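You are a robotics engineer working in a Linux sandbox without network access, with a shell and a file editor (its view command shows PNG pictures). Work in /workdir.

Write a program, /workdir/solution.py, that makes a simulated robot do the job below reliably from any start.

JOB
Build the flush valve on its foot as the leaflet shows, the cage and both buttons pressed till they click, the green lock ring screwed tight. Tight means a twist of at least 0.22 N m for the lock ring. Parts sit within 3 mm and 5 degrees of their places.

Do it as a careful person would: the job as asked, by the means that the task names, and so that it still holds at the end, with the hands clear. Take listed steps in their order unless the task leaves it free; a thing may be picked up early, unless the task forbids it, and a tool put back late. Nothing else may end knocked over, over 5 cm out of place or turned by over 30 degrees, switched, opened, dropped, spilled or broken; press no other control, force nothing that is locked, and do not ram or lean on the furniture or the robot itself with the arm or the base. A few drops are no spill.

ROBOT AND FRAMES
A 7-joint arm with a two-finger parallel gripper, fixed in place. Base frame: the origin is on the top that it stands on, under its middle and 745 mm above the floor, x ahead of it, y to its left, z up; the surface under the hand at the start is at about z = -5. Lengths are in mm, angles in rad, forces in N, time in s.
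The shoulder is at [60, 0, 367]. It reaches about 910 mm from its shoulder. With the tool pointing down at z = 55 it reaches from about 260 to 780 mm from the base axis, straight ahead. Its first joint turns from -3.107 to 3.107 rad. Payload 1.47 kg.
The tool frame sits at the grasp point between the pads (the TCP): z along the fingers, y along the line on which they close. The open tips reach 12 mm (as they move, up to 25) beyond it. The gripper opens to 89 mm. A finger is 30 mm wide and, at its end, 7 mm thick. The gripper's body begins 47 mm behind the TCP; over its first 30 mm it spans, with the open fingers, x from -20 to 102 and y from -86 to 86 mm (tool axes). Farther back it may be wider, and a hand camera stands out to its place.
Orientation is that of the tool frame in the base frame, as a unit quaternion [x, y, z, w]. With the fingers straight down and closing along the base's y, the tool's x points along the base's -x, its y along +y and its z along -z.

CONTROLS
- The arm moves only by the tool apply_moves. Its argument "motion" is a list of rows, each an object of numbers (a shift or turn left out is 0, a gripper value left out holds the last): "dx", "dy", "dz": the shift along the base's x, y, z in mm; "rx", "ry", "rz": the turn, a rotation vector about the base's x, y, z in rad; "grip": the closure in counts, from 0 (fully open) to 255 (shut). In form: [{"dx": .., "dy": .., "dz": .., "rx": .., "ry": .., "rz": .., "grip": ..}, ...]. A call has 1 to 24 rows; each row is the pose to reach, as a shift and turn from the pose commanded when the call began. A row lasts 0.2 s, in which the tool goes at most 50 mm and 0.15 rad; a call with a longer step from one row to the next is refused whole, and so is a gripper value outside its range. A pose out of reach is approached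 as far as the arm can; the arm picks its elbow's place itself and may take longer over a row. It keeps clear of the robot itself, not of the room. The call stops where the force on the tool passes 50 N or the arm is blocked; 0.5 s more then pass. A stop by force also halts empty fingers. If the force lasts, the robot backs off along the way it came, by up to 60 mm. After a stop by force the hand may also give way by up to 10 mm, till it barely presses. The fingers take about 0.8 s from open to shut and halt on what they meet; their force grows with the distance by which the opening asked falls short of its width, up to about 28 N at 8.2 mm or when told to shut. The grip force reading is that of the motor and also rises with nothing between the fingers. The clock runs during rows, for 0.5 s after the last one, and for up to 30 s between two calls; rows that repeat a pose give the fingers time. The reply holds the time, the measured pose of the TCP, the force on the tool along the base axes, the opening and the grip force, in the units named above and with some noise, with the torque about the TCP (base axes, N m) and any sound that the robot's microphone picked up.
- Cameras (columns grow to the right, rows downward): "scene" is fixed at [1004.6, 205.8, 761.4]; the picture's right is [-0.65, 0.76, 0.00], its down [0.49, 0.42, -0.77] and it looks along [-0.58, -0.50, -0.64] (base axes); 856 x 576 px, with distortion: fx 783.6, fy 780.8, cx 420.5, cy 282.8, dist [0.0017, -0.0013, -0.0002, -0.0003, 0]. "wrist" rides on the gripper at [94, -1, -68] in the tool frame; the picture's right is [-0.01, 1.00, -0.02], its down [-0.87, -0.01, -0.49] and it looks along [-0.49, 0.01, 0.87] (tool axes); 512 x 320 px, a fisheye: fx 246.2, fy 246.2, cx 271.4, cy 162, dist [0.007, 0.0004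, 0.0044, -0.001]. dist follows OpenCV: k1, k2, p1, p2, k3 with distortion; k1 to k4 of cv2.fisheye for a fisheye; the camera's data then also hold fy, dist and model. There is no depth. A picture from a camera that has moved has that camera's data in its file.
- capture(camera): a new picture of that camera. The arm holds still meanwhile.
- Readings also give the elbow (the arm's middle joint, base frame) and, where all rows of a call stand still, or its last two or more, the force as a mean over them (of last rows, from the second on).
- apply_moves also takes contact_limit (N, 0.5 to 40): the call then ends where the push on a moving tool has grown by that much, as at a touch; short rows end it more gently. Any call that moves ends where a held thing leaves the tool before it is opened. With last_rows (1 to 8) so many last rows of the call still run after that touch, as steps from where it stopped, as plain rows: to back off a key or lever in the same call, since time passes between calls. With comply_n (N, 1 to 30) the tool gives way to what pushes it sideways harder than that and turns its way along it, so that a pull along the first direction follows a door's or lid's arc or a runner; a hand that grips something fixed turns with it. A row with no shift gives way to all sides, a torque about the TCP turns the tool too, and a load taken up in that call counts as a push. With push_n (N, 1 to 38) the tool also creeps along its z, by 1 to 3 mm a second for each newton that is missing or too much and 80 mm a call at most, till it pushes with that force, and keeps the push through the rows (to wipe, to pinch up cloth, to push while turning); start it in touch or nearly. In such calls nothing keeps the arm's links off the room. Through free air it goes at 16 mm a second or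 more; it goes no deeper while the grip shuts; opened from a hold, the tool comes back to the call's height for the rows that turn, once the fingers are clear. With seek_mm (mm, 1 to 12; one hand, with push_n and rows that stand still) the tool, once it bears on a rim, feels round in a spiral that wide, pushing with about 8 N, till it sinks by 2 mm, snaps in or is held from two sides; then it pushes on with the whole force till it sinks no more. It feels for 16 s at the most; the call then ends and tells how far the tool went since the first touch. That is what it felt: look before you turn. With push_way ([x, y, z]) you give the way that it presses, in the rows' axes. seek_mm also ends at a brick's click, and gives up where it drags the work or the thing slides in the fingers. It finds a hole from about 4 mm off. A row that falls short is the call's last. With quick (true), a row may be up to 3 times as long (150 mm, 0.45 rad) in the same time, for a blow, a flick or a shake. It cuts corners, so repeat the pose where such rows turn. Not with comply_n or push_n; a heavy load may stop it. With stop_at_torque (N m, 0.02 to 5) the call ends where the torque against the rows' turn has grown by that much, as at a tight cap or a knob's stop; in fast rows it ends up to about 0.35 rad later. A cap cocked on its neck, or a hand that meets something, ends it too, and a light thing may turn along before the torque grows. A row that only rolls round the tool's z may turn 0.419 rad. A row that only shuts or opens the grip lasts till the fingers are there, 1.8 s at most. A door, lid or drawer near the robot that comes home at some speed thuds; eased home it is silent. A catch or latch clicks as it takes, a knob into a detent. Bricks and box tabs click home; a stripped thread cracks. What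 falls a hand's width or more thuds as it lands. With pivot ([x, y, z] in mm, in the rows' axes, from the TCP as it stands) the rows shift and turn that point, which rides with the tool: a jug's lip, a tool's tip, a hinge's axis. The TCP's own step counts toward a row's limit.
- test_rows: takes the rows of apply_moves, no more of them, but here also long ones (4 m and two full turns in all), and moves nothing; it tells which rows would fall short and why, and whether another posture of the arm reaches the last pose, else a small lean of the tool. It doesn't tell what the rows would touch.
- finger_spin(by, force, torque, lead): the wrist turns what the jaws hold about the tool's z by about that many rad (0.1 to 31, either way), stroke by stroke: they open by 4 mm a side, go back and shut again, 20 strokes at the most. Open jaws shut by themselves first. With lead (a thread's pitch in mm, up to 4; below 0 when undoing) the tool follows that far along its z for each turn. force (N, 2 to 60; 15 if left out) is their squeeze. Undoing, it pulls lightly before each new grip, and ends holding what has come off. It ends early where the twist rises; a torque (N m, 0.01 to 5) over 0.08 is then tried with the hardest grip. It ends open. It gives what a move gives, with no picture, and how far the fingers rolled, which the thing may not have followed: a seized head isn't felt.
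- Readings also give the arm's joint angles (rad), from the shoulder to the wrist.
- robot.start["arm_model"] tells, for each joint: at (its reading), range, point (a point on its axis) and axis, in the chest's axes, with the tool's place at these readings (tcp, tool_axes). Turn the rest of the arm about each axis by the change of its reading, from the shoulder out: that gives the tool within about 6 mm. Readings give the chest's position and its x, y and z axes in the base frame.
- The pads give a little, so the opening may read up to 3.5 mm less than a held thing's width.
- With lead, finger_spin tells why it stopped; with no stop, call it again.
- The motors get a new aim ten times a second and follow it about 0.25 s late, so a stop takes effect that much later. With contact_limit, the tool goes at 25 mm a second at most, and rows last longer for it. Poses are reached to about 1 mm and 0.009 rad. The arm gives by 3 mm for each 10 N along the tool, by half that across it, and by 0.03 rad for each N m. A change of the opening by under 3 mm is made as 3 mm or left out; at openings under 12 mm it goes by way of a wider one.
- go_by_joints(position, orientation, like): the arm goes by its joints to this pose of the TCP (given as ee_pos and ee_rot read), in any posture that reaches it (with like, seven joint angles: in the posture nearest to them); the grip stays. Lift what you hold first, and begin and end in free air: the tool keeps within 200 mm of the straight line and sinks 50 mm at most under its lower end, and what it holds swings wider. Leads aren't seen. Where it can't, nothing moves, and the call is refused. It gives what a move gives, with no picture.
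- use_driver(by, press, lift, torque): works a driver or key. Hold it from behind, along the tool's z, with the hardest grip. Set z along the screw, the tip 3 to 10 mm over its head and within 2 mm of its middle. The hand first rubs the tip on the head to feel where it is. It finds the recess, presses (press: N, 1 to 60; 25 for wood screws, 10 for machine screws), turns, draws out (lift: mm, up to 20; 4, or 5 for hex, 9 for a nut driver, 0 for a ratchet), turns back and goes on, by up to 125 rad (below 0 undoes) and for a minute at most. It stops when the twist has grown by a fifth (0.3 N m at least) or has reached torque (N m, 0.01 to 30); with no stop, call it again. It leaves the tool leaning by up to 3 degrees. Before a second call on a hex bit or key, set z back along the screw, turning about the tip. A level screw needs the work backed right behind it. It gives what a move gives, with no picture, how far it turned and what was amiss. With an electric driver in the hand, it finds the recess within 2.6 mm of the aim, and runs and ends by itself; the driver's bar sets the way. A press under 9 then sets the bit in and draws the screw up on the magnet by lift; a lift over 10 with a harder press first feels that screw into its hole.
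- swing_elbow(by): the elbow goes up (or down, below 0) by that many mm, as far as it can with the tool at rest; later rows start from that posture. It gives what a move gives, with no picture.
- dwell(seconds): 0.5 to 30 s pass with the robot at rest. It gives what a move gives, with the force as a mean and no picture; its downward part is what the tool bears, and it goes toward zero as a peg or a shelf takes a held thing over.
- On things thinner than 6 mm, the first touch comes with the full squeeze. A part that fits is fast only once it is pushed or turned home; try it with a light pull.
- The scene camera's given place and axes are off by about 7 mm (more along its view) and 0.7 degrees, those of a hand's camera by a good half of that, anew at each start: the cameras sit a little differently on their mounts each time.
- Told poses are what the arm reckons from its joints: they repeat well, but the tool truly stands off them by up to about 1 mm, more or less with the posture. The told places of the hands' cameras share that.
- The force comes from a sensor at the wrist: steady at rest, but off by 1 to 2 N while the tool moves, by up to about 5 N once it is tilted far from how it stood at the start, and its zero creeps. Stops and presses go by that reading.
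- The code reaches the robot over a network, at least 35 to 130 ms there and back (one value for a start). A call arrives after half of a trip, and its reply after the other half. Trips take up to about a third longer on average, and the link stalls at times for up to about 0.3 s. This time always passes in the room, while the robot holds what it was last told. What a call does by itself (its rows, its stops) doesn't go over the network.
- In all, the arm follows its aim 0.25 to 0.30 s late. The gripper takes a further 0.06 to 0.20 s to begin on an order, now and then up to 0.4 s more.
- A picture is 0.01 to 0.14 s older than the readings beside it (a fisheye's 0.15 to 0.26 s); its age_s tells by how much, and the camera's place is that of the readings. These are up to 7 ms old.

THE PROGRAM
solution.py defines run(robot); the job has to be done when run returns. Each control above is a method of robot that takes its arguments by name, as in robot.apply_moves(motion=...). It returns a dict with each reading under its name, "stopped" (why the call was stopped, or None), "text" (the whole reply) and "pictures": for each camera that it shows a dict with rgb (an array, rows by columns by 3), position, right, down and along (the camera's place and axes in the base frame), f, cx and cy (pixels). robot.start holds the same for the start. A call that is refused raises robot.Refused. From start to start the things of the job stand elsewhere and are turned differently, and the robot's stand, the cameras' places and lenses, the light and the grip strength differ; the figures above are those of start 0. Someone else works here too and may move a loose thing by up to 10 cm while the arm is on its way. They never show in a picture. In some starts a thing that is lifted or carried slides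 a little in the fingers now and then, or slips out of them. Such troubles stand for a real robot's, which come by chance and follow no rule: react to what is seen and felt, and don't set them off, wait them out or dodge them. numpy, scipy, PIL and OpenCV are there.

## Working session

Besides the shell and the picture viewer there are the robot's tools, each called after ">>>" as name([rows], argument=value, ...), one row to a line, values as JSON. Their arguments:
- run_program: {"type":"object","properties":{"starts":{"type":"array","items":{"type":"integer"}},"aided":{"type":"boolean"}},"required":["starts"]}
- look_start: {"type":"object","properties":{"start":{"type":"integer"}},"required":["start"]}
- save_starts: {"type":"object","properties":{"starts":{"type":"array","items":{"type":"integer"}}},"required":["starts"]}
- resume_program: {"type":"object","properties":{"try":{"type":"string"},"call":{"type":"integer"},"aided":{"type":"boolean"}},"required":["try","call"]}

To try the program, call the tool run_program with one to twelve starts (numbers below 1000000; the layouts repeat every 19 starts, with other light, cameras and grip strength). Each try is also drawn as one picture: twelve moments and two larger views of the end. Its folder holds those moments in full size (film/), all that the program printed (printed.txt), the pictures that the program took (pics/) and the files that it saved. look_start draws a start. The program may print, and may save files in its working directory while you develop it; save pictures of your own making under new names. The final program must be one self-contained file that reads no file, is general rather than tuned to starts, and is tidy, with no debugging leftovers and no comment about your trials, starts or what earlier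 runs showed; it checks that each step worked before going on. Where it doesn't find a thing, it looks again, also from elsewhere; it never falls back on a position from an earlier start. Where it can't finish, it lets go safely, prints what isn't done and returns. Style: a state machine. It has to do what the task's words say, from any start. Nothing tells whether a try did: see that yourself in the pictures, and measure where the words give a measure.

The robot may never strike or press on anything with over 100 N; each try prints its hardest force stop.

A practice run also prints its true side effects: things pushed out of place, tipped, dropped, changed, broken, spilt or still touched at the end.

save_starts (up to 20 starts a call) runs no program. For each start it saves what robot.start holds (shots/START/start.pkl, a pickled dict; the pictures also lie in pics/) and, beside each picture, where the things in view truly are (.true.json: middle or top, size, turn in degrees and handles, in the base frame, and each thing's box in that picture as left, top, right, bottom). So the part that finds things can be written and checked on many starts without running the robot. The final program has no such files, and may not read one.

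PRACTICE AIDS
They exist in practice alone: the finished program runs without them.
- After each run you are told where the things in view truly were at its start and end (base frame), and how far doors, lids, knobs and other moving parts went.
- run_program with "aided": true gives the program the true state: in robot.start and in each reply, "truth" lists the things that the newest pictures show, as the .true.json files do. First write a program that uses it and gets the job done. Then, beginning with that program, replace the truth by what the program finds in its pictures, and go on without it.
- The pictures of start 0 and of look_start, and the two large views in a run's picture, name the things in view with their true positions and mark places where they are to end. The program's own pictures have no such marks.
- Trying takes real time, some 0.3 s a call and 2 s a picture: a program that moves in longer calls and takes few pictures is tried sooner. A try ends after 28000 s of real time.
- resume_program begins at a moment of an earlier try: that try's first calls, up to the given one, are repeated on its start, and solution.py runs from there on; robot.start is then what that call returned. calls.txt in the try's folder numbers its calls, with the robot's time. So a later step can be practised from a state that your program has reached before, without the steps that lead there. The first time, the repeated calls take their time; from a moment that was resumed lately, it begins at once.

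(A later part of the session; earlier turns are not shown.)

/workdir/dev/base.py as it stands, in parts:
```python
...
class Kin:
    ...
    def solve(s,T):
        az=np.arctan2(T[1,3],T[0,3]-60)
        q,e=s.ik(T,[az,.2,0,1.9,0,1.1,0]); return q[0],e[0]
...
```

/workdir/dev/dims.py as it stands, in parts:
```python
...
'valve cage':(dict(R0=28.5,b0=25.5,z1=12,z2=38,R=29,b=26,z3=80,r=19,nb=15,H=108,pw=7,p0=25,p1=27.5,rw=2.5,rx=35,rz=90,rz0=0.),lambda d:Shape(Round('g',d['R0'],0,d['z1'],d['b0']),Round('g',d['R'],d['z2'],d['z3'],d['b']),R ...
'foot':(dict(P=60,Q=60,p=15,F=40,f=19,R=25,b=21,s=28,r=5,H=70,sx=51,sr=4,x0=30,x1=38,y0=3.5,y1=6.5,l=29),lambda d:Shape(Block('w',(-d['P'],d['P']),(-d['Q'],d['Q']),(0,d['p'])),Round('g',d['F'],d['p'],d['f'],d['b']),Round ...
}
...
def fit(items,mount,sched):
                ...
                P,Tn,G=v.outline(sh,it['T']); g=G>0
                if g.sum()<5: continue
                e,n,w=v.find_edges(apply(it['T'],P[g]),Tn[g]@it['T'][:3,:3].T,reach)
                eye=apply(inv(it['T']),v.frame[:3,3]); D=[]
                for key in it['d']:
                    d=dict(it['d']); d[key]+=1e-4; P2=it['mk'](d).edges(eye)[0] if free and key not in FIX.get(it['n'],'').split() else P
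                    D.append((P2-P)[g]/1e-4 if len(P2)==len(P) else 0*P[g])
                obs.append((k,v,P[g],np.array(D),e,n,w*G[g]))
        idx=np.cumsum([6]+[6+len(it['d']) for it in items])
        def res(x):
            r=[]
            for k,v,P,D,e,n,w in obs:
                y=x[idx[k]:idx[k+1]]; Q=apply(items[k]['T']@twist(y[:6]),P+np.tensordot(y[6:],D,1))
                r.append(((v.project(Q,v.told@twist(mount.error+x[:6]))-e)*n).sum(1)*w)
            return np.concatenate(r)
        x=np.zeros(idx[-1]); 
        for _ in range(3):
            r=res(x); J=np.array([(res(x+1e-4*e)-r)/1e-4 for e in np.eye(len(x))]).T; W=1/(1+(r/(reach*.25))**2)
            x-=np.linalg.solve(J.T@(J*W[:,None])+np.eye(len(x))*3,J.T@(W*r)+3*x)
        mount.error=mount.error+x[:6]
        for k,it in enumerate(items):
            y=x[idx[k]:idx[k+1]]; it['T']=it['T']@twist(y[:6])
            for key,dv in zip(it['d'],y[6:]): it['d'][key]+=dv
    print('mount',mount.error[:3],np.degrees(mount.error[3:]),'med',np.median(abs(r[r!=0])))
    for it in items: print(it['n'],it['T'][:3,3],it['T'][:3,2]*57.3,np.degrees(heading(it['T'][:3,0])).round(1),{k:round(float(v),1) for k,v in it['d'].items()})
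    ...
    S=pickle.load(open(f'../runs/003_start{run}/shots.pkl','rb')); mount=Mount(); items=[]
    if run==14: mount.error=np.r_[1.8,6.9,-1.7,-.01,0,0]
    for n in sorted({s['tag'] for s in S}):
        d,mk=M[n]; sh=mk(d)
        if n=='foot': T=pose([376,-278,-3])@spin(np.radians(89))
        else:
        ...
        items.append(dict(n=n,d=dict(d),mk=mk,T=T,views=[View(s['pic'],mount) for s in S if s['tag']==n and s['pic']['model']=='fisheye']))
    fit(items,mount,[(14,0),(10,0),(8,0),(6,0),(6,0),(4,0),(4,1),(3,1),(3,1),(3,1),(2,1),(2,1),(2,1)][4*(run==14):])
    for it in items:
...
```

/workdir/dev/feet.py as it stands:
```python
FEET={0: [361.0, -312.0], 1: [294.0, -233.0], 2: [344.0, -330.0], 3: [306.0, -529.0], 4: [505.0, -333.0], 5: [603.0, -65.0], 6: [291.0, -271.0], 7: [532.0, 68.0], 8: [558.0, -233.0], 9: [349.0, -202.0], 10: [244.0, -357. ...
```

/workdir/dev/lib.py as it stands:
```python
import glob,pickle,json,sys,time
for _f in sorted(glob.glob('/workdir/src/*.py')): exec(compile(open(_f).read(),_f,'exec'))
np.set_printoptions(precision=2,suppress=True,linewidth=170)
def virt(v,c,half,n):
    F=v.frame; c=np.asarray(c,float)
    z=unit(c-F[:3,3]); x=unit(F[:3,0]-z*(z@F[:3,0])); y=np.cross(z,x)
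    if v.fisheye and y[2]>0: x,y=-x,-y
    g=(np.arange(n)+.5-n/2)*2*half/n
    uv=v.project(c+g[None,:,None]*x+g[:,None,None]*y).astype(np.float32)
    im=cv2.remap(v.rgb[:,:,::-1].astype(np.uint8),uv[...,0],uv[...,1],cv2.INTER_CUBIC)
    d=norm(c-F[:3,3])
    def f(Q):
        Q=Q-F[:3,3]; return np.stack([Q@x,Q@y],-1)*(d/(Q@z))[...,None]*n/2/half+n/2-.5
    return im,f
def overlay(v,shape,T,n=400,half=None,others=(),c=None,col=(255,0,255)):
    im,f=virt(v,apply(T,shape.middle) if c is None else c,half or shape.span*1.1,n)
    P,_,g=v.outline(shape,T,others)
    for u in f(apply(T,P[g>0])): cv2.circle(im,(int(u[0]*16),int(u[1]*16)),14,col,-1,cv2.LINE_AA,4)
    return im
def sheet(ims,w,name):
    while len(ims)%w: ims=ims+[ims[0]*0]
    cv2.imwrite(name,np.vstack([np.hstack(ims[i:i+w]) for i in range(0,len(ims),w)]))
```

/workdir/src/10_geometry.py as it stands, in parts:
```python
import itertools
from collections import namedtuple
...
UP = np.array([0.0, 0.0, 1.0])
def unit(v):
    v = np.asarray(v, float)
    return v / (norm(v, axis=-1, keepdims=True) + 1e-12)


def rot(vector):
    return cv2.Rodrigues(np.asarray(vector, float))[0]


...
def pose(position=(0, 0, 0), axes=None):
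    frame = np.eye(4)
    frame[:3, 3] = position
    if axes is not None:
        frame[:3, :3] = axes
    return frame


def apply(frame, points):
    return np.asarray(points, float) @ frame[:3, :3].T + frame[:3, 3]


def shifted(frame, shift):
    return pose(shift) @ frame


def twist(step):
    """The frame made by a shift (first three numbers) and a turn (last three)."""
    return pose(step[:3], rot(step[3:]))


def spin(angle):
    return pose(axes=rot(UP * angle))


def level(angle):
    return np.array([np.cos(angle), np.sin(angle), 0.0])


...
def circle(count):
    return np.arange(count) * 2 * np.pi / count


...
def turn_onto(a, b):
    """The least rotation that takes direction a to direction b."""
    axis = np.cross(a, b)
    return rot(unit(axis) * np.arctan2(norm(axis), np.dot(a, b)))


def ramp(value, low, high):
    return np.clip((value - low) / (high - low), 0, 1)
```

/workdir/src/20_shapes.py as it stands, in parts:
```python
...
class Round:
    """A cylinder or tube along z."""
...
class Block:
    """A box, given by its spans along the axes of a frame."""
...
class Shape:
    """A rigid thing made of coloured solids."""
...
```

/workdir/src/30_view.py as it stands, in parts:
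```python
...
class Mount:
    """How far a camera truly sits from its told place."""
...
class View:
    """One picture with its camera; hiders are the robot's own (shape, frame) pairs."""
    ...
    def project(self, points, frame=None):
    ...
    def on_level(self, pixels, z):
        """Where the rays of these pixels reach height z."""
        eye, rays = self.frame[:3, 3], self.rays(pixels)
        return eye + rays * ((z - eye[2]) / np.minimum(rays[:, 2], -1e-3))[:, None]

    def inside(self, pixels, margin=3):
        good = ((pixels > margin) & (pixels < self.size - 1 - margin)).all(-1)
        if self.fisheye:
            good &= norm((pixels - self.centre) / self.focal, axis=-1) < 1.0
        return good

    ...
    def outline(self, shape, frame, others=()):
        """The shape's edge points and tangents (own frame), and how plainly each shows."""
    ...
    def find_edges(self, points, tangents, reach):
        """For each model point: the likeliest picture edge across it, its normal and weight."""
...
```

View /workdir/v/a.png

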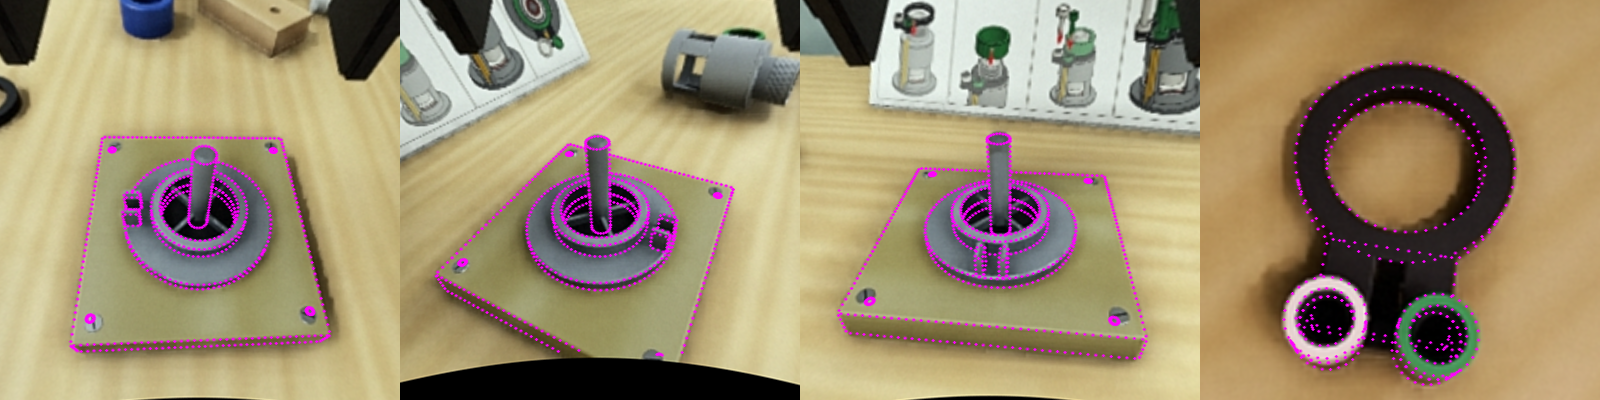

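```bash
cd /workdir/dev && python3 - <<'E'
s=open('dims.py').read()
s=s.replace("dict(P=60,Q=60,p=15,F=40,f=19,R=25,b=21,s=28,r=5,H=70,sx=51,sr=4,x0=30,x1=38,y0=3.5,y1=6.5,l=29)","dict(P=59,Q=63,p=17,F=40,f=23,R=25,b=20.5,s=32,r=5,H=71,sx=50,sy=54,sr=4,x0=31,x1=39,y0=3.5,y1=6.5,l=34)").replace("b*d['sx']","b*d['sy']").replace("np.radians(89)","np.radians(93.5)")
s=s.replace("    if run==14:","    mount.g=np.zeros(3)\n    if run==15: mount.error=np.r_[-1.5,4.5,-6.8,0,.006,.004]\n    if run==14:").replace("4*(run==14)","4*(run in(14,15))")
s=s.replace("idx=np.cumsum([6]+","idx=np.cumsum([9]+").replace("((v.project(Q,v.told@twist(mount.error+x[:6]))-e)*n)","(((v.project(Q,v.told@twist(mount.error+x[:6]))-v.centre)*(1+x[6])+v.centre+x[7:9]*.3-e)*n)")
s=s.replace("twist(y[:6])","twist(y[:6]*np.r_[1,1,1,1,1,items[k]['n'] in ('foot','valve cage','button bracket')])")
s=s.replace("        mount.error=mount.error+x[:6]\n","        mount.error=mount.error+x[:6]; mount.g+=x[6:9]*[100,.3,.3]\n        for it in items:\n            for v in it['views']: v.focal=v.focal*(1+x[6]); v.centre=v.centre+x[7:9]*.3\n").replace("print('mount',","print(mount.g,'mount',")
open('dims.py','w').write(s)
E
export OPENBLAS_NUM_THREADS=1; time python3 dims.py
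```

```text
[ 0.31 -0.03  0.05] mount [-1.57  4.54 -6.95] [-0.04  0.37  0.16] med 0.17517462759246402
foot [ 376.74 -277.79   -3.39] [ 0.09 -0.12 57.3 ] 93.6 {'P': 58.9, 'Q': 63.1, 'p': 18.3, 'F': 39.5, 'f': 23.8, 'R': 25.0, 'b': 20.4, 's': 32.3, 'r': 5.2, 'H': 72.0, 'sx': 50.2, 'sy': 54.2, 'sr': 3.8, 'x0': 30.7, 'x1': 38.7, 'y0': 3.5, 'y1': 6.7, 'l': 35.3}
full flush button 103.0 340.0 0
valve cage 49.0 320.0 0.6
[-0.71 -0.24 -0.02] mount [1.27 0.04 0.1 ] [-0.13  0.79 -0.05] med 0.17443217327731533
full flush button [588.64 304.24   0.34] [ 53.35 -19.54   7.44] -20.0 {'r': 4.0, 'R': 10.9, 'h': 51.9, 'H': 62.5}
valve cage [347.46 412.24  25.58] [ 43.77 -36.97  -0.19] 50.0 {'R0': 28.8, 'b0': 25.7, 'z1': 11.7, 'z2': 37.9, 'R': 29.0, 'b': 26.0, 'z3': 79.3, 'r': 18.5, 'nb': 14.9, 'H': 108.0, 'pw': 7.3, 'p0': 25.9, 'p1': 28.0, 'rw': 2.5, 'rx': 35.5, 'rz': 88.9, 'rz0': 0.0}
half flush button -34.0 214.99999999999997 0
[-0.54 -0.13  0.13] mount [ 1.76  6.59 -0.51] [-0.73 -0.01  0.13] med 0.20996197489301488
button bracket [ 288.6  -114.47   -4.31] [ 0.26  0.47 57.3 ] 39.2 {'R': 27.1, 'b': 19.7, 'h': 7.8, 'w': 15.2, 'x': 44.1, 'y': 11.5, 'r': 8.2, 's': 5.8, 'H': 19.6, 'c': 12.2}
half flush button [ 481.32 -239.64   -1.77] [-46.91 -32.58   4.61] -145.0 {'r': 3.9, 'R': 7.7, 'h': 52.0, 'H': 62.9}
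lock ring [ 434.57 -135.19   -4.71] [ 0.09  0.36 57.3 ] 9.0 {'R': 24.5, 'b': 19.6, 'H': 23.0}
overflow tube [ 577.52 -212.67   -3.85] [ 0.08  0.01 57.3 ] -82.0 {'R': 22.0, 'h': 3.0, 'r': 14.0, 'b': 9.3, 'H': 102.9, 'c': 18.0, 'c0': 25.0, 'c1': 27.8}
[0.09 0.03 0.08] mount [ 1.13  0.63 -3.75] [ 0.13 -0.55  0.35] med 0.22634069114494051
float [312.56 -57.63  -4.58] [-0.01  0.24 57.3 ] 154.0 {'R': 24.0, 'b': 14.5, 'H': 25.2}
valve seal [ 539.39 -203.01   -6.03] [ 0.08  0.2  57.3 ] 139.0 {'R': 24.0, 'h': 2.5, 'r': 8.7, 'b': 5.4, 'H': 15.0}
real	0m22.084s
user	0m21.850s
sys	0m0.246s
```

>>> save_starts(starts=[20,21,22,23,24,25,26,27,28,29,30,31,32,33,34,35,36,37,38,39])

```text
shots/20: start.pkl, pics/000_scene.true.json, pics/000_wrist.true.json
shots/21: start.pkl, pics/000_scene.true.json, pics/000_wrist.true.json
shots/22: start.pkl, pics/000_scene.true.json, pics/000_wrist.true.json
shots/23: start.pkl, pics/000_scene.true.json, pics/000_wrist.true.json
shots/24: start.pkl, pics/000_scene.true.json, pics/000_wrist.true.json
shots/25: start.pkl, pics/000_scene.true.json, pics/000_wrist.true.json
shots/26: start.pkl, pics/000_scene.true.json, pics/000_wrist.true.json
shots/27: start.pkl, pics/000_scene.true.json, pics/000_wrist.true.json
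shots/28: start.pkl, pics/000_scene.true.json, pics/000_wrist.true.json
shots/29: start.pkl, pics/000_scene.true.json, pics/000_wrist.true.json
shots/30: start.pkl, pics/000_scene.true.json, pics/000_wrist.true.json
shots/31: start.pkl, pics/000_scene.true.json, pics/000_wrist.true.json
shots/32: start.pkl, pics/000_scene.true.json, pics/000_wrist.true.json
shots/33: start.pkl, pics/000_scene.true.json, pics/000_wrist.true.json
shots/34: start.pkl, pics/000_scene.true.json, pics/000_wrist.true.json
shots/35: start.pkl, pics/000_scene.true.json, pics/000_wrist.true.json
shots/36: start.pkl, pics/000_scene.true.json, pics/000_wrist.true.json
shots/37: start.pkl, pics/000_scene.true.json, pics/000_wrist.true.json
shots/38: start.pkl, pics/000_scene.true.json, pics/000_wrist.true.json
shots/39: start.pkl, pics/000_scene.true.json, pics/000_wrist.true.json
```

>>> save_starts(starts=[40,41,42,43,44,45,46,47,48,49,50,51,52,53,54,55,56,57,58,59])

```text
shots/40: start.pkl, pics/000_scene.true.json, pics/000_wrist.true.json
shots/41: start.pkl, pics/000_scene.true.json, pics/000_wrist.true.json
shots/42: start.pkl, pics/000_scene.true.json, pics/000_wrist.true.json
shots/43: start.pkl, pics/000_scene.true.json, pics/000_wrist.true.json
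shots/44: start.pkl, pics/000_scene.true.json, pics/000_wrist.true.json
shots/45: start.pkl, pics/000_scene.true.json, pics/000_wrist.true.json
shots/46: start.pkl, pics/000_scene.true.json, pics/000_wrist.true.json
shots/47: start.pkl, pics/000_scene.true.json, pics/000_wrist.true.json
shots/48: start.pkl, pics/000_scene.true.json, pics/000_wrist.true.json
shots/49: start.pkl, pics/000_scene.true.json, pics/000_wrist.true.json
shots/50: start.pkl, pics/000_scene.true.json, pics/000_wrist.true.json
shots/51: start.pkl, pics/000_scene.true.json, pics/000_wrist.true.json
shots/52: start.pkl, pics/000_scene.true.json, pics/000_wrist.true.json
shots/53: start.pkl, pics/000_scene.true.json, pics/000_wrist.true.json
shots/54: start.pkl, pics/000_scene.true.json, pics/000_wrist.true.json
shots/55: start.pkl, pics/000_scene.true.json, pics/000_wrist.true.json
shots/56: start.pkl, pics/000_scene.true.json, pics/000_wrist.true.json
shots/57: start.pkl, pics/000_scene.true.json, pics/000_wrist.true.json
shots/58: start.pkl, pics/000_scene.true.json, pics/000_wrist.true.json
shots/59: start.pkl, pics/000_scene.true.json, pics/000_wrist.true.json
```

```bash
cd /workdir
cat > src/25_parts.py <<'E'
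# A part's origin is in its underside; z is its axis and x points to its notch, rib or sockets.
SOCKETS = {"full flush button": (44.0, -11.5), "half flush button": (44.0, 11.5)}
SHAPES = {
    "foot": Shape(
        Block("wood", (-59, 59), (-63, 63), (0, 18)),
        Round("grey", 39.5, 18, 23.5, 24), Round("grey", 25, 23.5, 32, 20.4),
        Round("black", 24, 18, 23.5), Round("grey", 5.15, 23.5, 71.7),
        Block("grey", (30.7, 38.7), (3.5, 6.7), (23.5, 35)),
        Block("grey", (30.7, 38.7), (-6.7, -3.5), (23.5, 35)),
        *[Round("grey", 3.8, 17, 18.3, at=(x, y)) for x in (-50.2, 50.2) for y in (-54.2, 54.2)]),
    "valve seal": Shape(Round("red", 24, 0, 2.6, 5.5), Round("red", 8.7, 2.6, 15, 5.5)),
    "overflow tube": Shape(
        Round("white", 22, 0.5, 3, 9.3), Round("white", 14, 3, 104, 9.3),
        Round("white", 18, 26, 28.5)),
    "float": Shape(Round("blue", 24, 1, 27, 14.7)),
    "valve cage": Shape(
        Round("grey", 28.8, 0, 11.7, 25.7), Round("grey", 29, 37.9, 79.3, 26),
        Round("grey", 28.5, 76, 79, 16), Round("grey", 18.5, 79.3, 108, 14.9),
        Block("yellow", (28, 35.4), (-2.5, 2.5), (0, 89)),
        *[Block("grey", (26, 28), (-7.3, 7.3), (11.7, 37.9), spin(a)) for a in circle(4)]),
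    "button bracket": Shape(
        Round("black", 27, 0, 8, 19.7), Block("black", (23, 48), (-15, 15), (0, 7.9)),
        *[Round("black", 8.1, 0, 12.5, at=at) for at in SOCKETS.values()],
        Round("white", 8.2, 12.5, 20, 5.8, SOCKETS["full flush button"]),
        Round("green", 8.2, 12.5, 20, 5.8, SOCKETS["half flush button"])),
    "lock ring": Shape(Round("green", 24.5, 0.3, 23.5, 19.6)),
    "full flush button": Shape(Round("white", 4, 0.3, 52.2), Round("white", 10.9, 52.2, 63)),
    "half flush button": Shape(Round("green", 4, 0.3, 52.2), Round("green", 7.8, 52.2, 63.2)),
    "button stand": Shape(
        Block("wood", (-50, 50), (-24, 24), (0, 26)),
        *[Round("black", 5, 25, 26.3, at=(x, 0)) for x in (-25, 25)]),
}
E
cd dev; cat > col.py <<'E'
from lib import *
from feet import FEET
rows={}
for i in range(60):
    s=pickle.load(open(f'../shots/{i}/start.pkl','rb'))
    tr={t['name']:t for c in ('scene','wrist') for t in json.load(open(f'../shots/{i}/pics/000_{c}.true.json'))['things']}
    z=tr['float']['foot_top_z'][0] if 'float' in tr else -5
    for cam in ('scene','wrist'):
        v=View(s['pictures'][cam],Mount()); im=cv2.GaussianBlur(v.rgb,(0,0),.7)
        def samp(P):
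            u=v.project(P); 
            if not v.inside(u).all(): return None
            u=u.round().astype(int); return np.median(im[u[:,1],u[:,0]],0)
        ring=lambda r,h:np.array([r*level(a)+h*UP for a in circle(24)])
        f=np.r_[FEET[i%19],z]; o={'table':samp(f+ring(110,0)),'foot':samp(f+ring(32,20)),'plate':samp(f+ring(52,16))}
        for n,r,h in (('valve seal',15,-4),('float',19,12),('lock ring',22,6),('overflow tube',4,10),('valve cage',8,25),('button bracket',22,-3)):
            if n in tr: o[n]=samp(tr[n]['centre']+ring(r,h))
        for n,c in o.items():
            if c is not None and o['table'] is not None: rows.setdefault(n,[]).append(np.r_[c,o['table']])
im=np.full((800,800,3),255,np.uint8)
cols={'table':(0,140,255),'foot':(90,90,90),'plate':(0,200,200),'valve seal':(0,0,255),'float':(255,0,0),'lock ring':(0,160,0),'overflow tube':(255,0,255),'valve cage':(200,200,0),'button bracket':(0,0,0)}
for g in np.arange(-1.5,1.6,.5): cv2.line(im,(int(400+g*250),0),(int(400+g*250),800),(220,220,220)); cv2.line(im,(0,int(400+g*250)),(800,int(400+g*250)),(220,220,220))
for n,r in rows.items():
    r=np.array(r); l=np.log(r+8); print(n,len(r),'rel lum',np.percentile(r[:,:3].mean(1)/r[:,3:].mean(1),[3,20,50,80,97]),'abs',np.percentile(r[:,:3].mean(1),[3,50,97]))
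    for a in l: cv2.circle(im,(int(400+250*(a[0]-a[1])),int(400-250*(a[2]-a[1]))),2,cols[n],-1)
cv2.imwrite('../v/a.png',im)
for run in (14,6):
    S=pickle.load(open(f'../runs/003_start{run}/shots.pkl','rb'))
    print([np.median(s['pic']['rgb'][40:200,130:380].reshape(-1,3),0).astype(int).tolist() for s in S[:20:2]])
E
python3 col.py
```

```text
table 92 rel lum [1. 1. 1. 1. 1.] abs [116.55 147.85 182.47]
foot 92 rel lum [0.49 0.59 0.68 0.85 1.04] abs [ 70.55 104.24 170.8 ]
plate 92 rel lum [0.71 0.84 0.93 1.02 1.23] abs [103.5  137.55 176.13]
valve seal 91 rel lum [0.3  0.4  0.49 0.63 1.  ] abs [ 47.58  70.15 151.28]
float 88 rel lum [0.24 0.44 0.56 0.71 0.93] abs [ 33.26  84.51 130.02]
lock ring 83 rel lum [0.16 0.33 0.49 0.65 1.03] abs [ 24.44  71.64 149.5 ]
overflow tube 91 rel lum [0.23 0.99 1.2  1.37 1.57] abs [ 26.99 177.37 224.67]
valve cage 83 rel lum [0.42 0.98 1.14 1.26 1.42] abs [ 60.15 167.45 210.82]
button bracket 88 rel lum [0.15 0.33 0.47 0.68 0.92] abs [ 22.51  73.66 137.99]
[[180, 144, 92], [221, 186, 133], [170, 132, 78], [197, 158, 99], [188, 154, 100], [156, 117, 68], [197, 157, 98], [199, 161, 99], [177, 140, 83], [206, 184, 164]]
[[187, 159, 126], [195, 171, 137], [188, 160, 117], [182, 150, 111], [214, 207, 204], [195, 167, 115], [190, 166, 127], [181, 151, 99], [182, 151, 97], [201, 172, 119]]
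```

View /workdir/v/a.png

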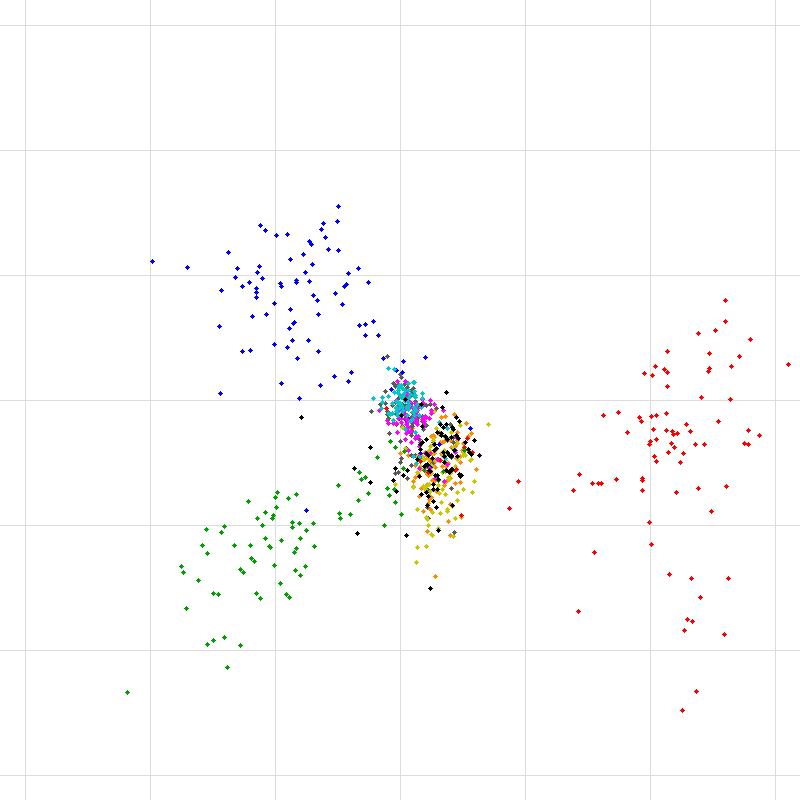

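```bash
cd /workdir && cat >> src/25_parts.py <<'E'
SHAPES["leaflet"] = Shape(
    Block("paper", (-1.5, 0), (-210, 210), (0, 297), pose(axes=rot([0, -0.47, 0]))))
LEAFLET_FOOT = Shape(Block("paper", (-193, 0), (-210, 210), (0, 2)))
PEDESTAL = Shape(
    Block("black", (-160, 160), (-110, 170), (70, 100)), Round("grey", 95, -10, 70, at=(0, 0)),
    Round("white", 64, 100, 430, at=(60, 0)), Round("black", 45, 100, 1200, at=(-105, 115)))


E
cat > src/27_body.py <<'E'
# --------------------------------------------------------- the robot's body

WIDE = 88.9
SHOULDER = np.array([60.0, 0.0, 367.0])


def tip_length(opening):
    """How far the finger tips stand beyond the TCP."""
    return float(np.interp(opening, [0, 19, 33, 47, 61, 75, WIDE],
                           [24.8, 25.6, 25.0, 23.5, 21.1, 17.6, 12.4]))


def hand_shape(opening):
    half, tip = opening / 2, tip_length(opening)
    fingers = [Block("black", x, y, z, spin(side)) for side in (0, np.pi) for x, y, z in (
        ((-16, 16), (half, half + 7), (tip - 42, tip)),
        ((-10, 10), (half + 7, half + 15), (tip - 50, tip - 7)),
        ((-15, 15), (half / 2 + 4, half + 24), (-50, tip - 42)))]
    return Shape(*fingers)


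def rod(start, end, radius):
    frame = pose(start, turn_onto(UP, unit(end - start + 1e-3)))
    return Shape(Round("white", radius, -0.8 * radius, norm(end - start) + 0.8 * radius)), frame


class Kinematics:
    def __init__(self, start):
        model = start["arm_model"]
        chest = np.array(start["chest position"], float)
        self.rest = np.array(model["at"])
        self.low, self.high = np.array(model["range"]).T
        self.points, self.axes = chest + model["point"], unit(model["axis"])
        self.tool = pose(chest + model["tcp"], np.array(model["tool_axes"]).T)
        self.skew = [np.cross(np.eye(3), axis) for axis in self.axes]

    def forward(self, joints):
        """Tool frames, joint points and joint axes for rows of joint angles."""
        joints = np.atleast_2d(joints)
        frames = np.tile(np.eye(4), (len(joints), 1, 1))
        turn, shift, points, axes = frames[:, :3, :3], frames[:, :3, 3], [], []
        for j, skew in enumerate(self.skew):
            points.append(turn @ self.points[j] + shift)
            axes.append(turn @ self.axes[j])
            angle = (joints[:, j] - self.rest[j])[:, None, None]
            turn = turn @ (np.eye(3) + np.sin(angle) * skew + (1 - np.cos(angle)) * (skew @ skew))
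            shift = points[-1] - turn @ self.points[j]
        frames[:, :3, :3], frames[:, :3, 3] = turn, shift
        return frames @ self.tool, np.stack(points, 1), np.stack(axes, 1)

    def silhouette(self, joints):
        """Generous stand-ins for the arm, to blank it out of the scene picture."""
        (tool,), (p,), (a,) = self.forward(joints)
        hand = Shape(Block("white", (-62, 42), (-60, 60), (-160, -40)),
                     Block("black", (-24, 24), (-95, 95), (-90, 32)),
                     Block("black", (30, 120), (-22, 22), (-130, -55)))
        return [rod(p[1], p[2], 85), rod(p[1] - 45 * a[1], p[1] + 60 * a[1], 75),
                rod(p[3] - 60 * a[3], p[3] + 60 * a[3], 70), rod(p[4] - 300 * a[4], p[4], 70),
                rod(p[5], p[6] - 105 * a[6], 65), rod(p[6] - 105 * a[6], p[6], 52), (hand, tool)]


E
cat >> src/30_view.py <<'E'

    @functools.cached_property
    def colours(self):
        """How much each pixel looks like each of the parts' colours, from 0 to 1."""
        rgb = cv2.GaussianBlur(self.rgb, (0, 0), 0.8)
        light, logs = rgb.mean(2), np.log(rgb + 8)
        red, blue = logs[..., 0] - logs[..., 1], logs[..., 2] - logs[..., 1]
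        tint, warmth = np.dstack([red, blue]), red - blue
        rows, columns = np.mgrid[2:self.size[1]:6, 2:self.size[0]:6].reshape(2, -1)
        spots = self.on_level(np.c_[columns, rows], 0)
        lit = light[rows, columns] > 70
        near = lit & (norm(spots - SHOULDER * [1, 1, 0], axis=1) < 900) & (spots[:, 0] > 0)
        tints, warmths = tint[rows, columns], warmth[rows, columns]
        near = near if near.sum() > 200 else np.ones_like(near)
        wood = near & (warmths >= np.percentile(warmths[near], 85) * 0.72 - 1e-3)
        table = np.median(tints[wood], 0)
        pale = lit & (warmths < 0.5 * (table[0] - table[1])) & (norm(tints, axis=1) < 0.18)
        white = np.median(tints[pale], 0) if pale.sum() > 150 else 0.12 * table
        paleness = (table - tint) @ (table - white) / max(norm(table - white) ** 2, 0.01)
        shade = light / np.median(light[rows, columns][wood])
        red, blue = red - white[0], blue - white[1]
        maps = {"red": ramp(red + np.minimum(blue, 0) / 3, 0.42, 0.62),
                "blue": ramp(blue - red, 0.2, 0.45) * ramp(blue, -0.05, 0.1),
                "green": ramp(-red, 0.06, 0.22) * ramp(-blue, -0.05, 0.1),
                "yellow": ramp(table[1] - white[1] - blue, 0.3, 0.6) * ramp(shade, 0.15, 0.3)}
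        plain = 1 - np.maximum.reduce([maps[name] for name in ("red", "blue", "green")])
        neutral = ramp(paleness, 0.3, 0.65) * plain
        maps["yellow"] *= plain
        maps["black"] = plain * np.maximum(ramp(-shade, -0.5, -0.28),
                                           neutral * ramp(-shade, -0.8, -0.55))
        maps["grey"] = np.maximum(neutral, 0.5 * plain * ramp(-shade, -0.35, -0.2))
        maps["white"] = np.maximum(neutral * ramp(shade, 0.35, 0.7),
                                   ramp(paleness, 0.15, 0.4) * ramp(shade, 1.15, 1.3) * plain)
        maps["paper"] = maps["white"] * ramp(shade, 0.75, 0.95)
        return {name: value.astype(np.float32) for name, value in maps.items()}


E
sed -i 's/^import itertools/import functools\nimport itertools/' src/10_geometry.py
cd dev; cat >> lib.py <<'E'
def load(i):
    s=pickle.load(open(f'/workdir/shots/{i}/start.pkl','rb'))
    tr={t['name']:t for c in ('scene','wrist') for t in json.load(open(f'/workdir/shots/{i}/pics/000_{c}.true.json'))['things']}
    return s,tr
def draw(im,v,shape,T,col=(255,0,255),sc=1):
    P,_,g=v.outline(shape,T)
    for u in v.project(apply(T,P[g>0])): cv2.circle(im,tuple((((u+.5)*sc-.5)*16).astype(int).tolist()),12,col,-1,cv2.LINE_AA,4)
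def colmap(v):
    c=v.colours; return np.clip(sum(c[k][...,None]*np.array(x) for k,x in dict(red=(0,0,255),blue=(255,0,0),green=(0,200,0),yellow=(0,255,255),black=(120,0,120),grey=(100,100,100),white=(70,70,70),paper=(80,80,80)).items()),0,255).astype(np.uint8)
E
python3 - <<'E'
from lib import *
ims=[]
for i in (0,2,8,12,3,7):
    s,tr=load(i); v=View(s['pictures']['scene'],Mount()); im=s['pictures']['scene']['rgb'][:,:,::-1].copy()
    if 'leaflet' in tr:
        t=tr['leaflet']; T=pose([*t['centre'][:2],t['foot_top_z'][0]])@spin(np.radians(t['yaw']-90))@pose([96.5,0,0])
        draw(im,v,SHAPES['leaflet'],T); draw(im,v,LEAFLET_FOOT,T)
    draw(im,v,PEDESTAL,np.eye(4))
    if i not in(3,7): ims.append(im)
    else: ims.append(colmap(v))
sheet(ims,2,'../v/a.png')
E
```

```text
(no output)
```

View /workdir/v/a.png

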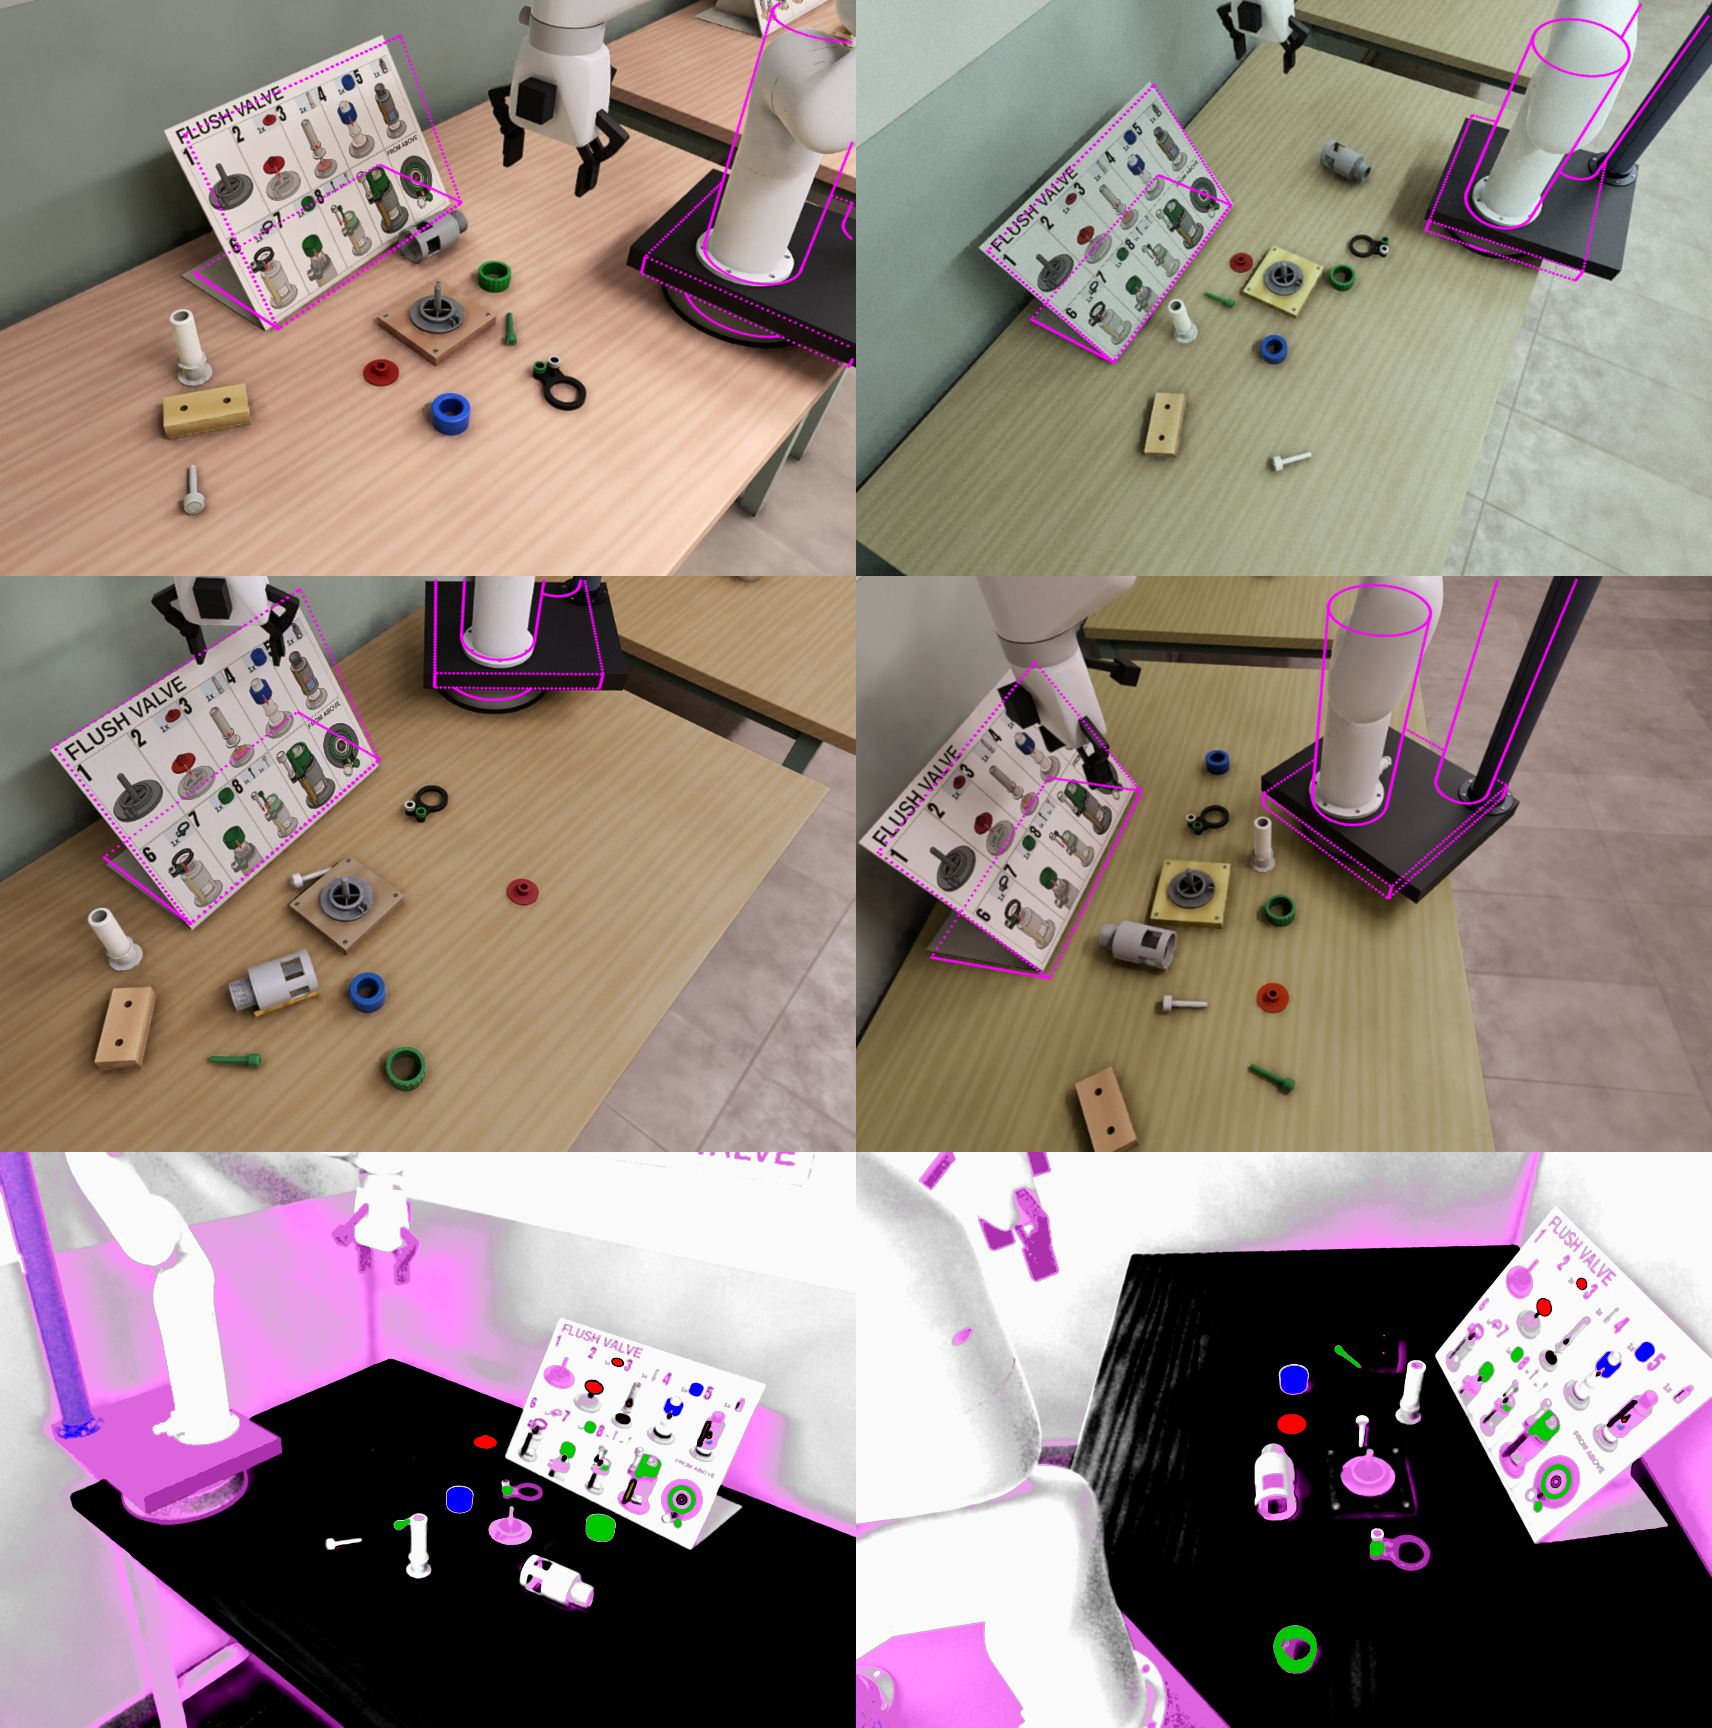

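```bash
cd /workdir && cat > src/35_fit.py <<'E'
class Fit:
    """A shape to be fitted to views; slack is how freely it may shift and turn in axes."""

    def __init__(self, shape, frame, views, slack, axes=None, others=()):
        self.shape, self.frame, self.views, self.others = shape, frame, views, others
        self.slack = np.array(slack, float) + 1e-5
        self.axes = np.eye(3) if axes is None else axes
        self.moved = np.zeros(6)
        self.support = self.seen = 0.0

    @property
    def pivot(self):
        return apply(self.frame, self.shape.middle * UP)

    def move(self, step):
        self.moved += step
        about = pose(self.pivot, self.axes)
        self.frame = about @ twist(step) @ inv(about) @ self.frame


def refine(fits, reaches=(5, 4, 3, 2, 2), mount=None):
    """Pull the shapes' edges onto the pictures' edges; a given mount is corrected along."""
    slack = np.concatenate([[5, 5, 6, 0.012, 0.012, 0.012]] + [fit.slack for fit in fits])
    for reach in reaches:
        rows, gaps, weights = [], [], []
        for number, fit in enumerate(fits, 1):
            fit.seen = agreed = 0.0
            for view in fit.views:
                points, tangents, plain = view.outline(fit.shape, fit.frame, fit.others)
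                shown = plain > 0
                if shown.sum() < 6:
                    continue
                points = apply(fit.frame, points[shown])
                edge, normal, merit = view.find_edges(
                    points, tangents[shown] @ fit.frame[:3, :3].T, reach)
                pixels = view.project(points + np.eye(4, 3, -1)[:, None] * 0.01)
                slope = ((pixels[1:] - pixels[0]) * normal).sum(2).T / 0.01
                row = np.zeros((len(points), len(slack)))
                row[:, 6 * number:6 * number + 6] = np.c_[
                    slope @ fit.axes, np.cross(points - fit.pivot, slope) @ fit.axes]
                if view.mount is mount:
                    eye, axes = view.frame[:3, 3], view.frame[:3, :3]
                    row[:, :6] = -np.c_[slope @ axes, np.cross(points - eye, slope) @ axes]
                rows.append(row)
                gaps.append(((edge - pixels[0]) * normal).sum(1))
                weights.append((merit * plain[shown]) ** 2)
                fit.seen += (plain ** 2).sum()
                agreed += (plain[shown] ** 2 * merit * (abs(gaps[-1]) < 1.2)).sum()
            fit.support = agreed / max(fit.seen, 10)
        if not rows:
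            return
        rows, gaps, weights = map(np.concatenate, (rows, gaps, weights))
        moved = np.concatenate([mount.error if mount else np.zeros(6)] + [f.moved for f in fits])
        step = np.zeros(len(slack))
        for scale in (1.0, 0.5, 0.3):
            trust = weights / (1 + ((gaps - rows @ step) / (scale * reach)) ** 2)
            step = np.linalg.solve(rows.T @ (rows * trust[:, None]) + np.diag(slack ** -2.0),
                                   rows.T @ (gaps * trust) - moved / slack ** 2)
        if mount:
            mount.error = mount.error + step[:6]
        for fit, part in zip(fits, step[6:].reshape(-1, 6)):
            fit.move(part)


def match(view, shape, frames, reach, others=()):
    """Slide the shape's coloured outline, in each of frames, over the picture by up to
    reach mm. Gives the best likeness (1 at most) and the level shift of that frame."""
    eye, middle = view.frame[:3, 3], apply(frames[0], shape.middle)
    pixel = view.project(middle)
    if not view.inside(pixel, -15):
        return 0.0, frames[0]
    scale = view.focal[0] / norm(middle - eye)
    stride = max(1.0, shape.span * scale / 24)
    half, slide = int(1.2 * shape.span * scale / stride) + 5, int(reach * scale / stride) + 1
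    steps = np.arange(-half - slide, half + slide + 1) * stride
    grid = (np.dstack(np.meshgrid(steps, steps)) + pixel).astype(np.float32)
    rays = view.rays(grid)
    known = np.zeros(len(rays), bool)
    for other, frame in (*others, *view.hiders):
        toward = apply(frame, other.middle) - eye
        close = norm(np.cross(rays, toward), axis=1) < other.span + 6
        if close.any():
            hits = other.hits(frame, eye, rays[close], -2.0)
            known[close] |= np.isfinite(hits[[s.colour != "wood" for s in other.solids]]).any(0)
    free = (view.inside(grid, 0) & ~known.reshape(grid.shape[:2])).astype(np.float32)
    names = sorted({solid.colour for solid in shape.solids} - {"wood"})
    maps = [cv2.remap(view.colours[name], grid, None, cv2.INTER_LINEAR) * free for name in names]
    labels = np.array([[*names, "wood"].index(solid.colour) for solid in shape.solids])
    rays = rays.reshape(*grid.shape[:2], 3)[slide:-slide, slide:-slide].reshape(-1, 3)

    def overlap(image, stencil):
        return cv2.matchTemplate(image, stencil.astype(np.float32), cv2.TM_CCORR).clip(0)

    best = 0.0, frames[0]
    for frame in frames:
        hits = shape.hits(frame, eye, rays)
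        drawn = np.where(np.isfinite(hits.min(0)), labels[hits.argmin(0)], len(names))
        drawn = drawn.reshape(2 * half + 1, -1)
        body = (drawn < len(names)).astype(np.uint8)
        halo = cv2.dilate(body, np.ones((7, 7))) - cv2.dilate(body, np.ones((3, 3)))
        areas = np.array([overlap(free, drawn == i) for i in range(len(names))]) + 0.1
        filled = np.array([overlap(image, drawn == i) for i, image in enumerate(maps)])
        fill = (filled * areas ** -0.4).sum(0) / (areas ** 0.6).sum(0)
        main = maps[int(areas.sum((1, 2)).argmax())]
        spill = overlap(main, halo) / (overlap(free, halo) + 1)
        likeness = (fill - spill) * ramp(areas.sum(0) / (body.sum() + 1), 0.05, 0.8) ** 0.5
        row, column = np.unravel_index(likeness.argmax(), likeness.shape)
        if likeness[row, column] > best[0]:
            spot = view.on_level(pixel + stride * (np.array([column, row]) - slide), middle[2])[0]
            best = float(likeness[row, column]), shifted(frame, spot - middle)
    return best


def blobs(view, colour, size, z, count, others=()):
    """Pixels of the plainest patches of a colour, of about that radius in mm at height z."""
    cell = size / 2.5
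    xs, ys = np.arange(-250, 1050, cell), np.arange(-1000, 1000, cell)
    spots = np.dstack([*np.meshgrid(xs, ys), np.full((len(ys), len(xs)), z)])
    pixels = view.project(spots).astype(np.float32)
    chart = cv2.remap(cv2.blur(view.colours[colour], (3, 3)), pixels, None, cv2.INTER_LINEAR)
    chart *= view.inside(pixels)
    patch = cv2.GaussianBlur(chart, (0, 0), 1.8) - 1.2 * cv2.GaussianBlur(chart, (0, 0), 4.5)
    peaks = (patch >= cv2.dilate(patch, np.ones((7, 7)))) & (patch > 0.04)
    order = np.argsort(-patch[peaks])
    spots, pixels = spots[peaks][order], pixels[peaks][order]
    eye, free = view.frame[:3, 3], np.ones(len(spots), bool)
    for shape, frame in (*others, *view.hiders):
        hits = shape.hits(frame, eye, unit(spots - eye), -2.0)
        free &= ~np.isfinite(hits[[s.colour != "wood" for s in shape.solids]]).any(0)
    return pixels[free][:count]


E
cd dev; cat > ped.py <<'E'
from lib import *
acc=[];top=[];base=[];rel=[]
from feet import FEET
for i in range(60):
    s,tr=load(i); m=Mount(); v=View(s['pictures']['scene'],m,Kinematics(s).silhouette(s['joint angles']))
    if 'leaflet' not in tr: continue
    t=tr['leaflet']; z=t['foot_top_z'][0]; L=pose([*t['centre'][:2],z])@spin(np.radians(t['yaw']-90))@pose([96.5,0,0])
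    if i<38: rel.append(apply(inv(L),[*FEET[i%19],0])[:2].round())
    fits=[Fit(SHAPES['leaflet'],L,[v],[1,1,.1,0,0,.01])]
    for n in ('valve seal','float','lock ring','overflow tube'):
        if n in tr: fits.append(Fit(SHAPES[n],pose([*tr[n]['centre'][:2],z]),[v],[.3,.3,.1,0,0,0]))
    sc,F=match(v,SHAPES['valve seal'],[fits[1].frame],50)
    d=v.project(F[:3,3])-v.project(fits[1].frame[:3,3]); m.error[3:5]=d[1]/v.focal[0],-d[0]/v.focal[0]
    refine(fits,(10,8,6,4,3,2,2),m)
    if min(f.support for f in fits)<.5: continue
    if len(acc)<8: print(i,m.error[:3],np.degrees(m.error[3:]),[round(float(f.support),2) for f in fits])
    def warp(P): return cv2.remap(v.rgb[:,:,::-1].copy(),v.project(P).astype(np.float32),None,cv2.INTER_LINEAR,borderValue=(np.nan,)*3)
    Y,Z=np.meshgrid(np.arange(-250,250.),np.arange(400,-100,-1.)); acc.append(warp(apply(L@SHAPES['leaflet'].solids[0].frame,np.dstack([0*Y,Y,Z]))))
    X,Y=np.meshgrid(np.arange(-250,250.),np.arange(250,-250,-1.)); top.append(warp(np.dstack([X,Y,0*X+100]))); base.append(warp(np.dstack([X,Y,0*X+z+3])))
print(len(acc),np.array(rel).tolist())
ims=[np.nan_to_num(np.nanmedian(a,0)).astype(np.uint8) for a in (acc,top,base)]
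for im in ims:
    for g in range(0,500,50): im[g,::3]=im[::3,g]=(255,150,0)
sheet(ims,3,'../v/a.png')
E
python3 ped.py 2>&1 | grep -v -i warn
```

```text
2 [ 1.7  -3.95  8.92] [-0.16 -0.44  0.17] [0.61, 0.78, 0.9, 0.79, 0.69]
4 [-0.29  2.07  9.41] [-0.56  0.33  0.06] [0.64, 0.88, 0.93, 0.85, 0.72]
6 [ 3.63 -2.11 -1.93] [-1.1  -0.25 -0.49] [0.71, 0.84, 0.93, 0.89, 0.74]
8 [-5.24 -8.96 -7.68] [ 0.1   0.27 -0.1 ] [0.76, 0.82, 0.91, 0.84, 0.83]
12 [5.76 2.38 1.86] [-0.37  0.08 -0.1 ] [0.53, 0.75, 0.98, 0.79, 0.71]
13 [ 5.4   0.76 -7.87] [-0.64 -0.02  0.13] [0.63, 0.81, 0.92, 0.87, 0.65]
14 [  4.82  -7.74 -15.43] [-0.66 -0.13  0.05] [0.69, 0.84, 1.0, 0.93, 0.83]
18 [  5.68   2.45 -10.77] [0.31 0.96 0.14] [0.53, 0.79, 0.92, 0.91, 0.65]
20 [[164.0, -54.0], [201.0, 82.0], [161.0, 49.0], [115.0, -19.0], [157.0, -48.0], [200.0, -75.0], [169.0, -15.0], [159.0, 52.0], [189.0, 52.0], [167.0, -33.0], [164.0, -54.0], [169.0, -15.0], [189.0, 52.0], [183.0, -8.0], [167.0, -33.0]]
```

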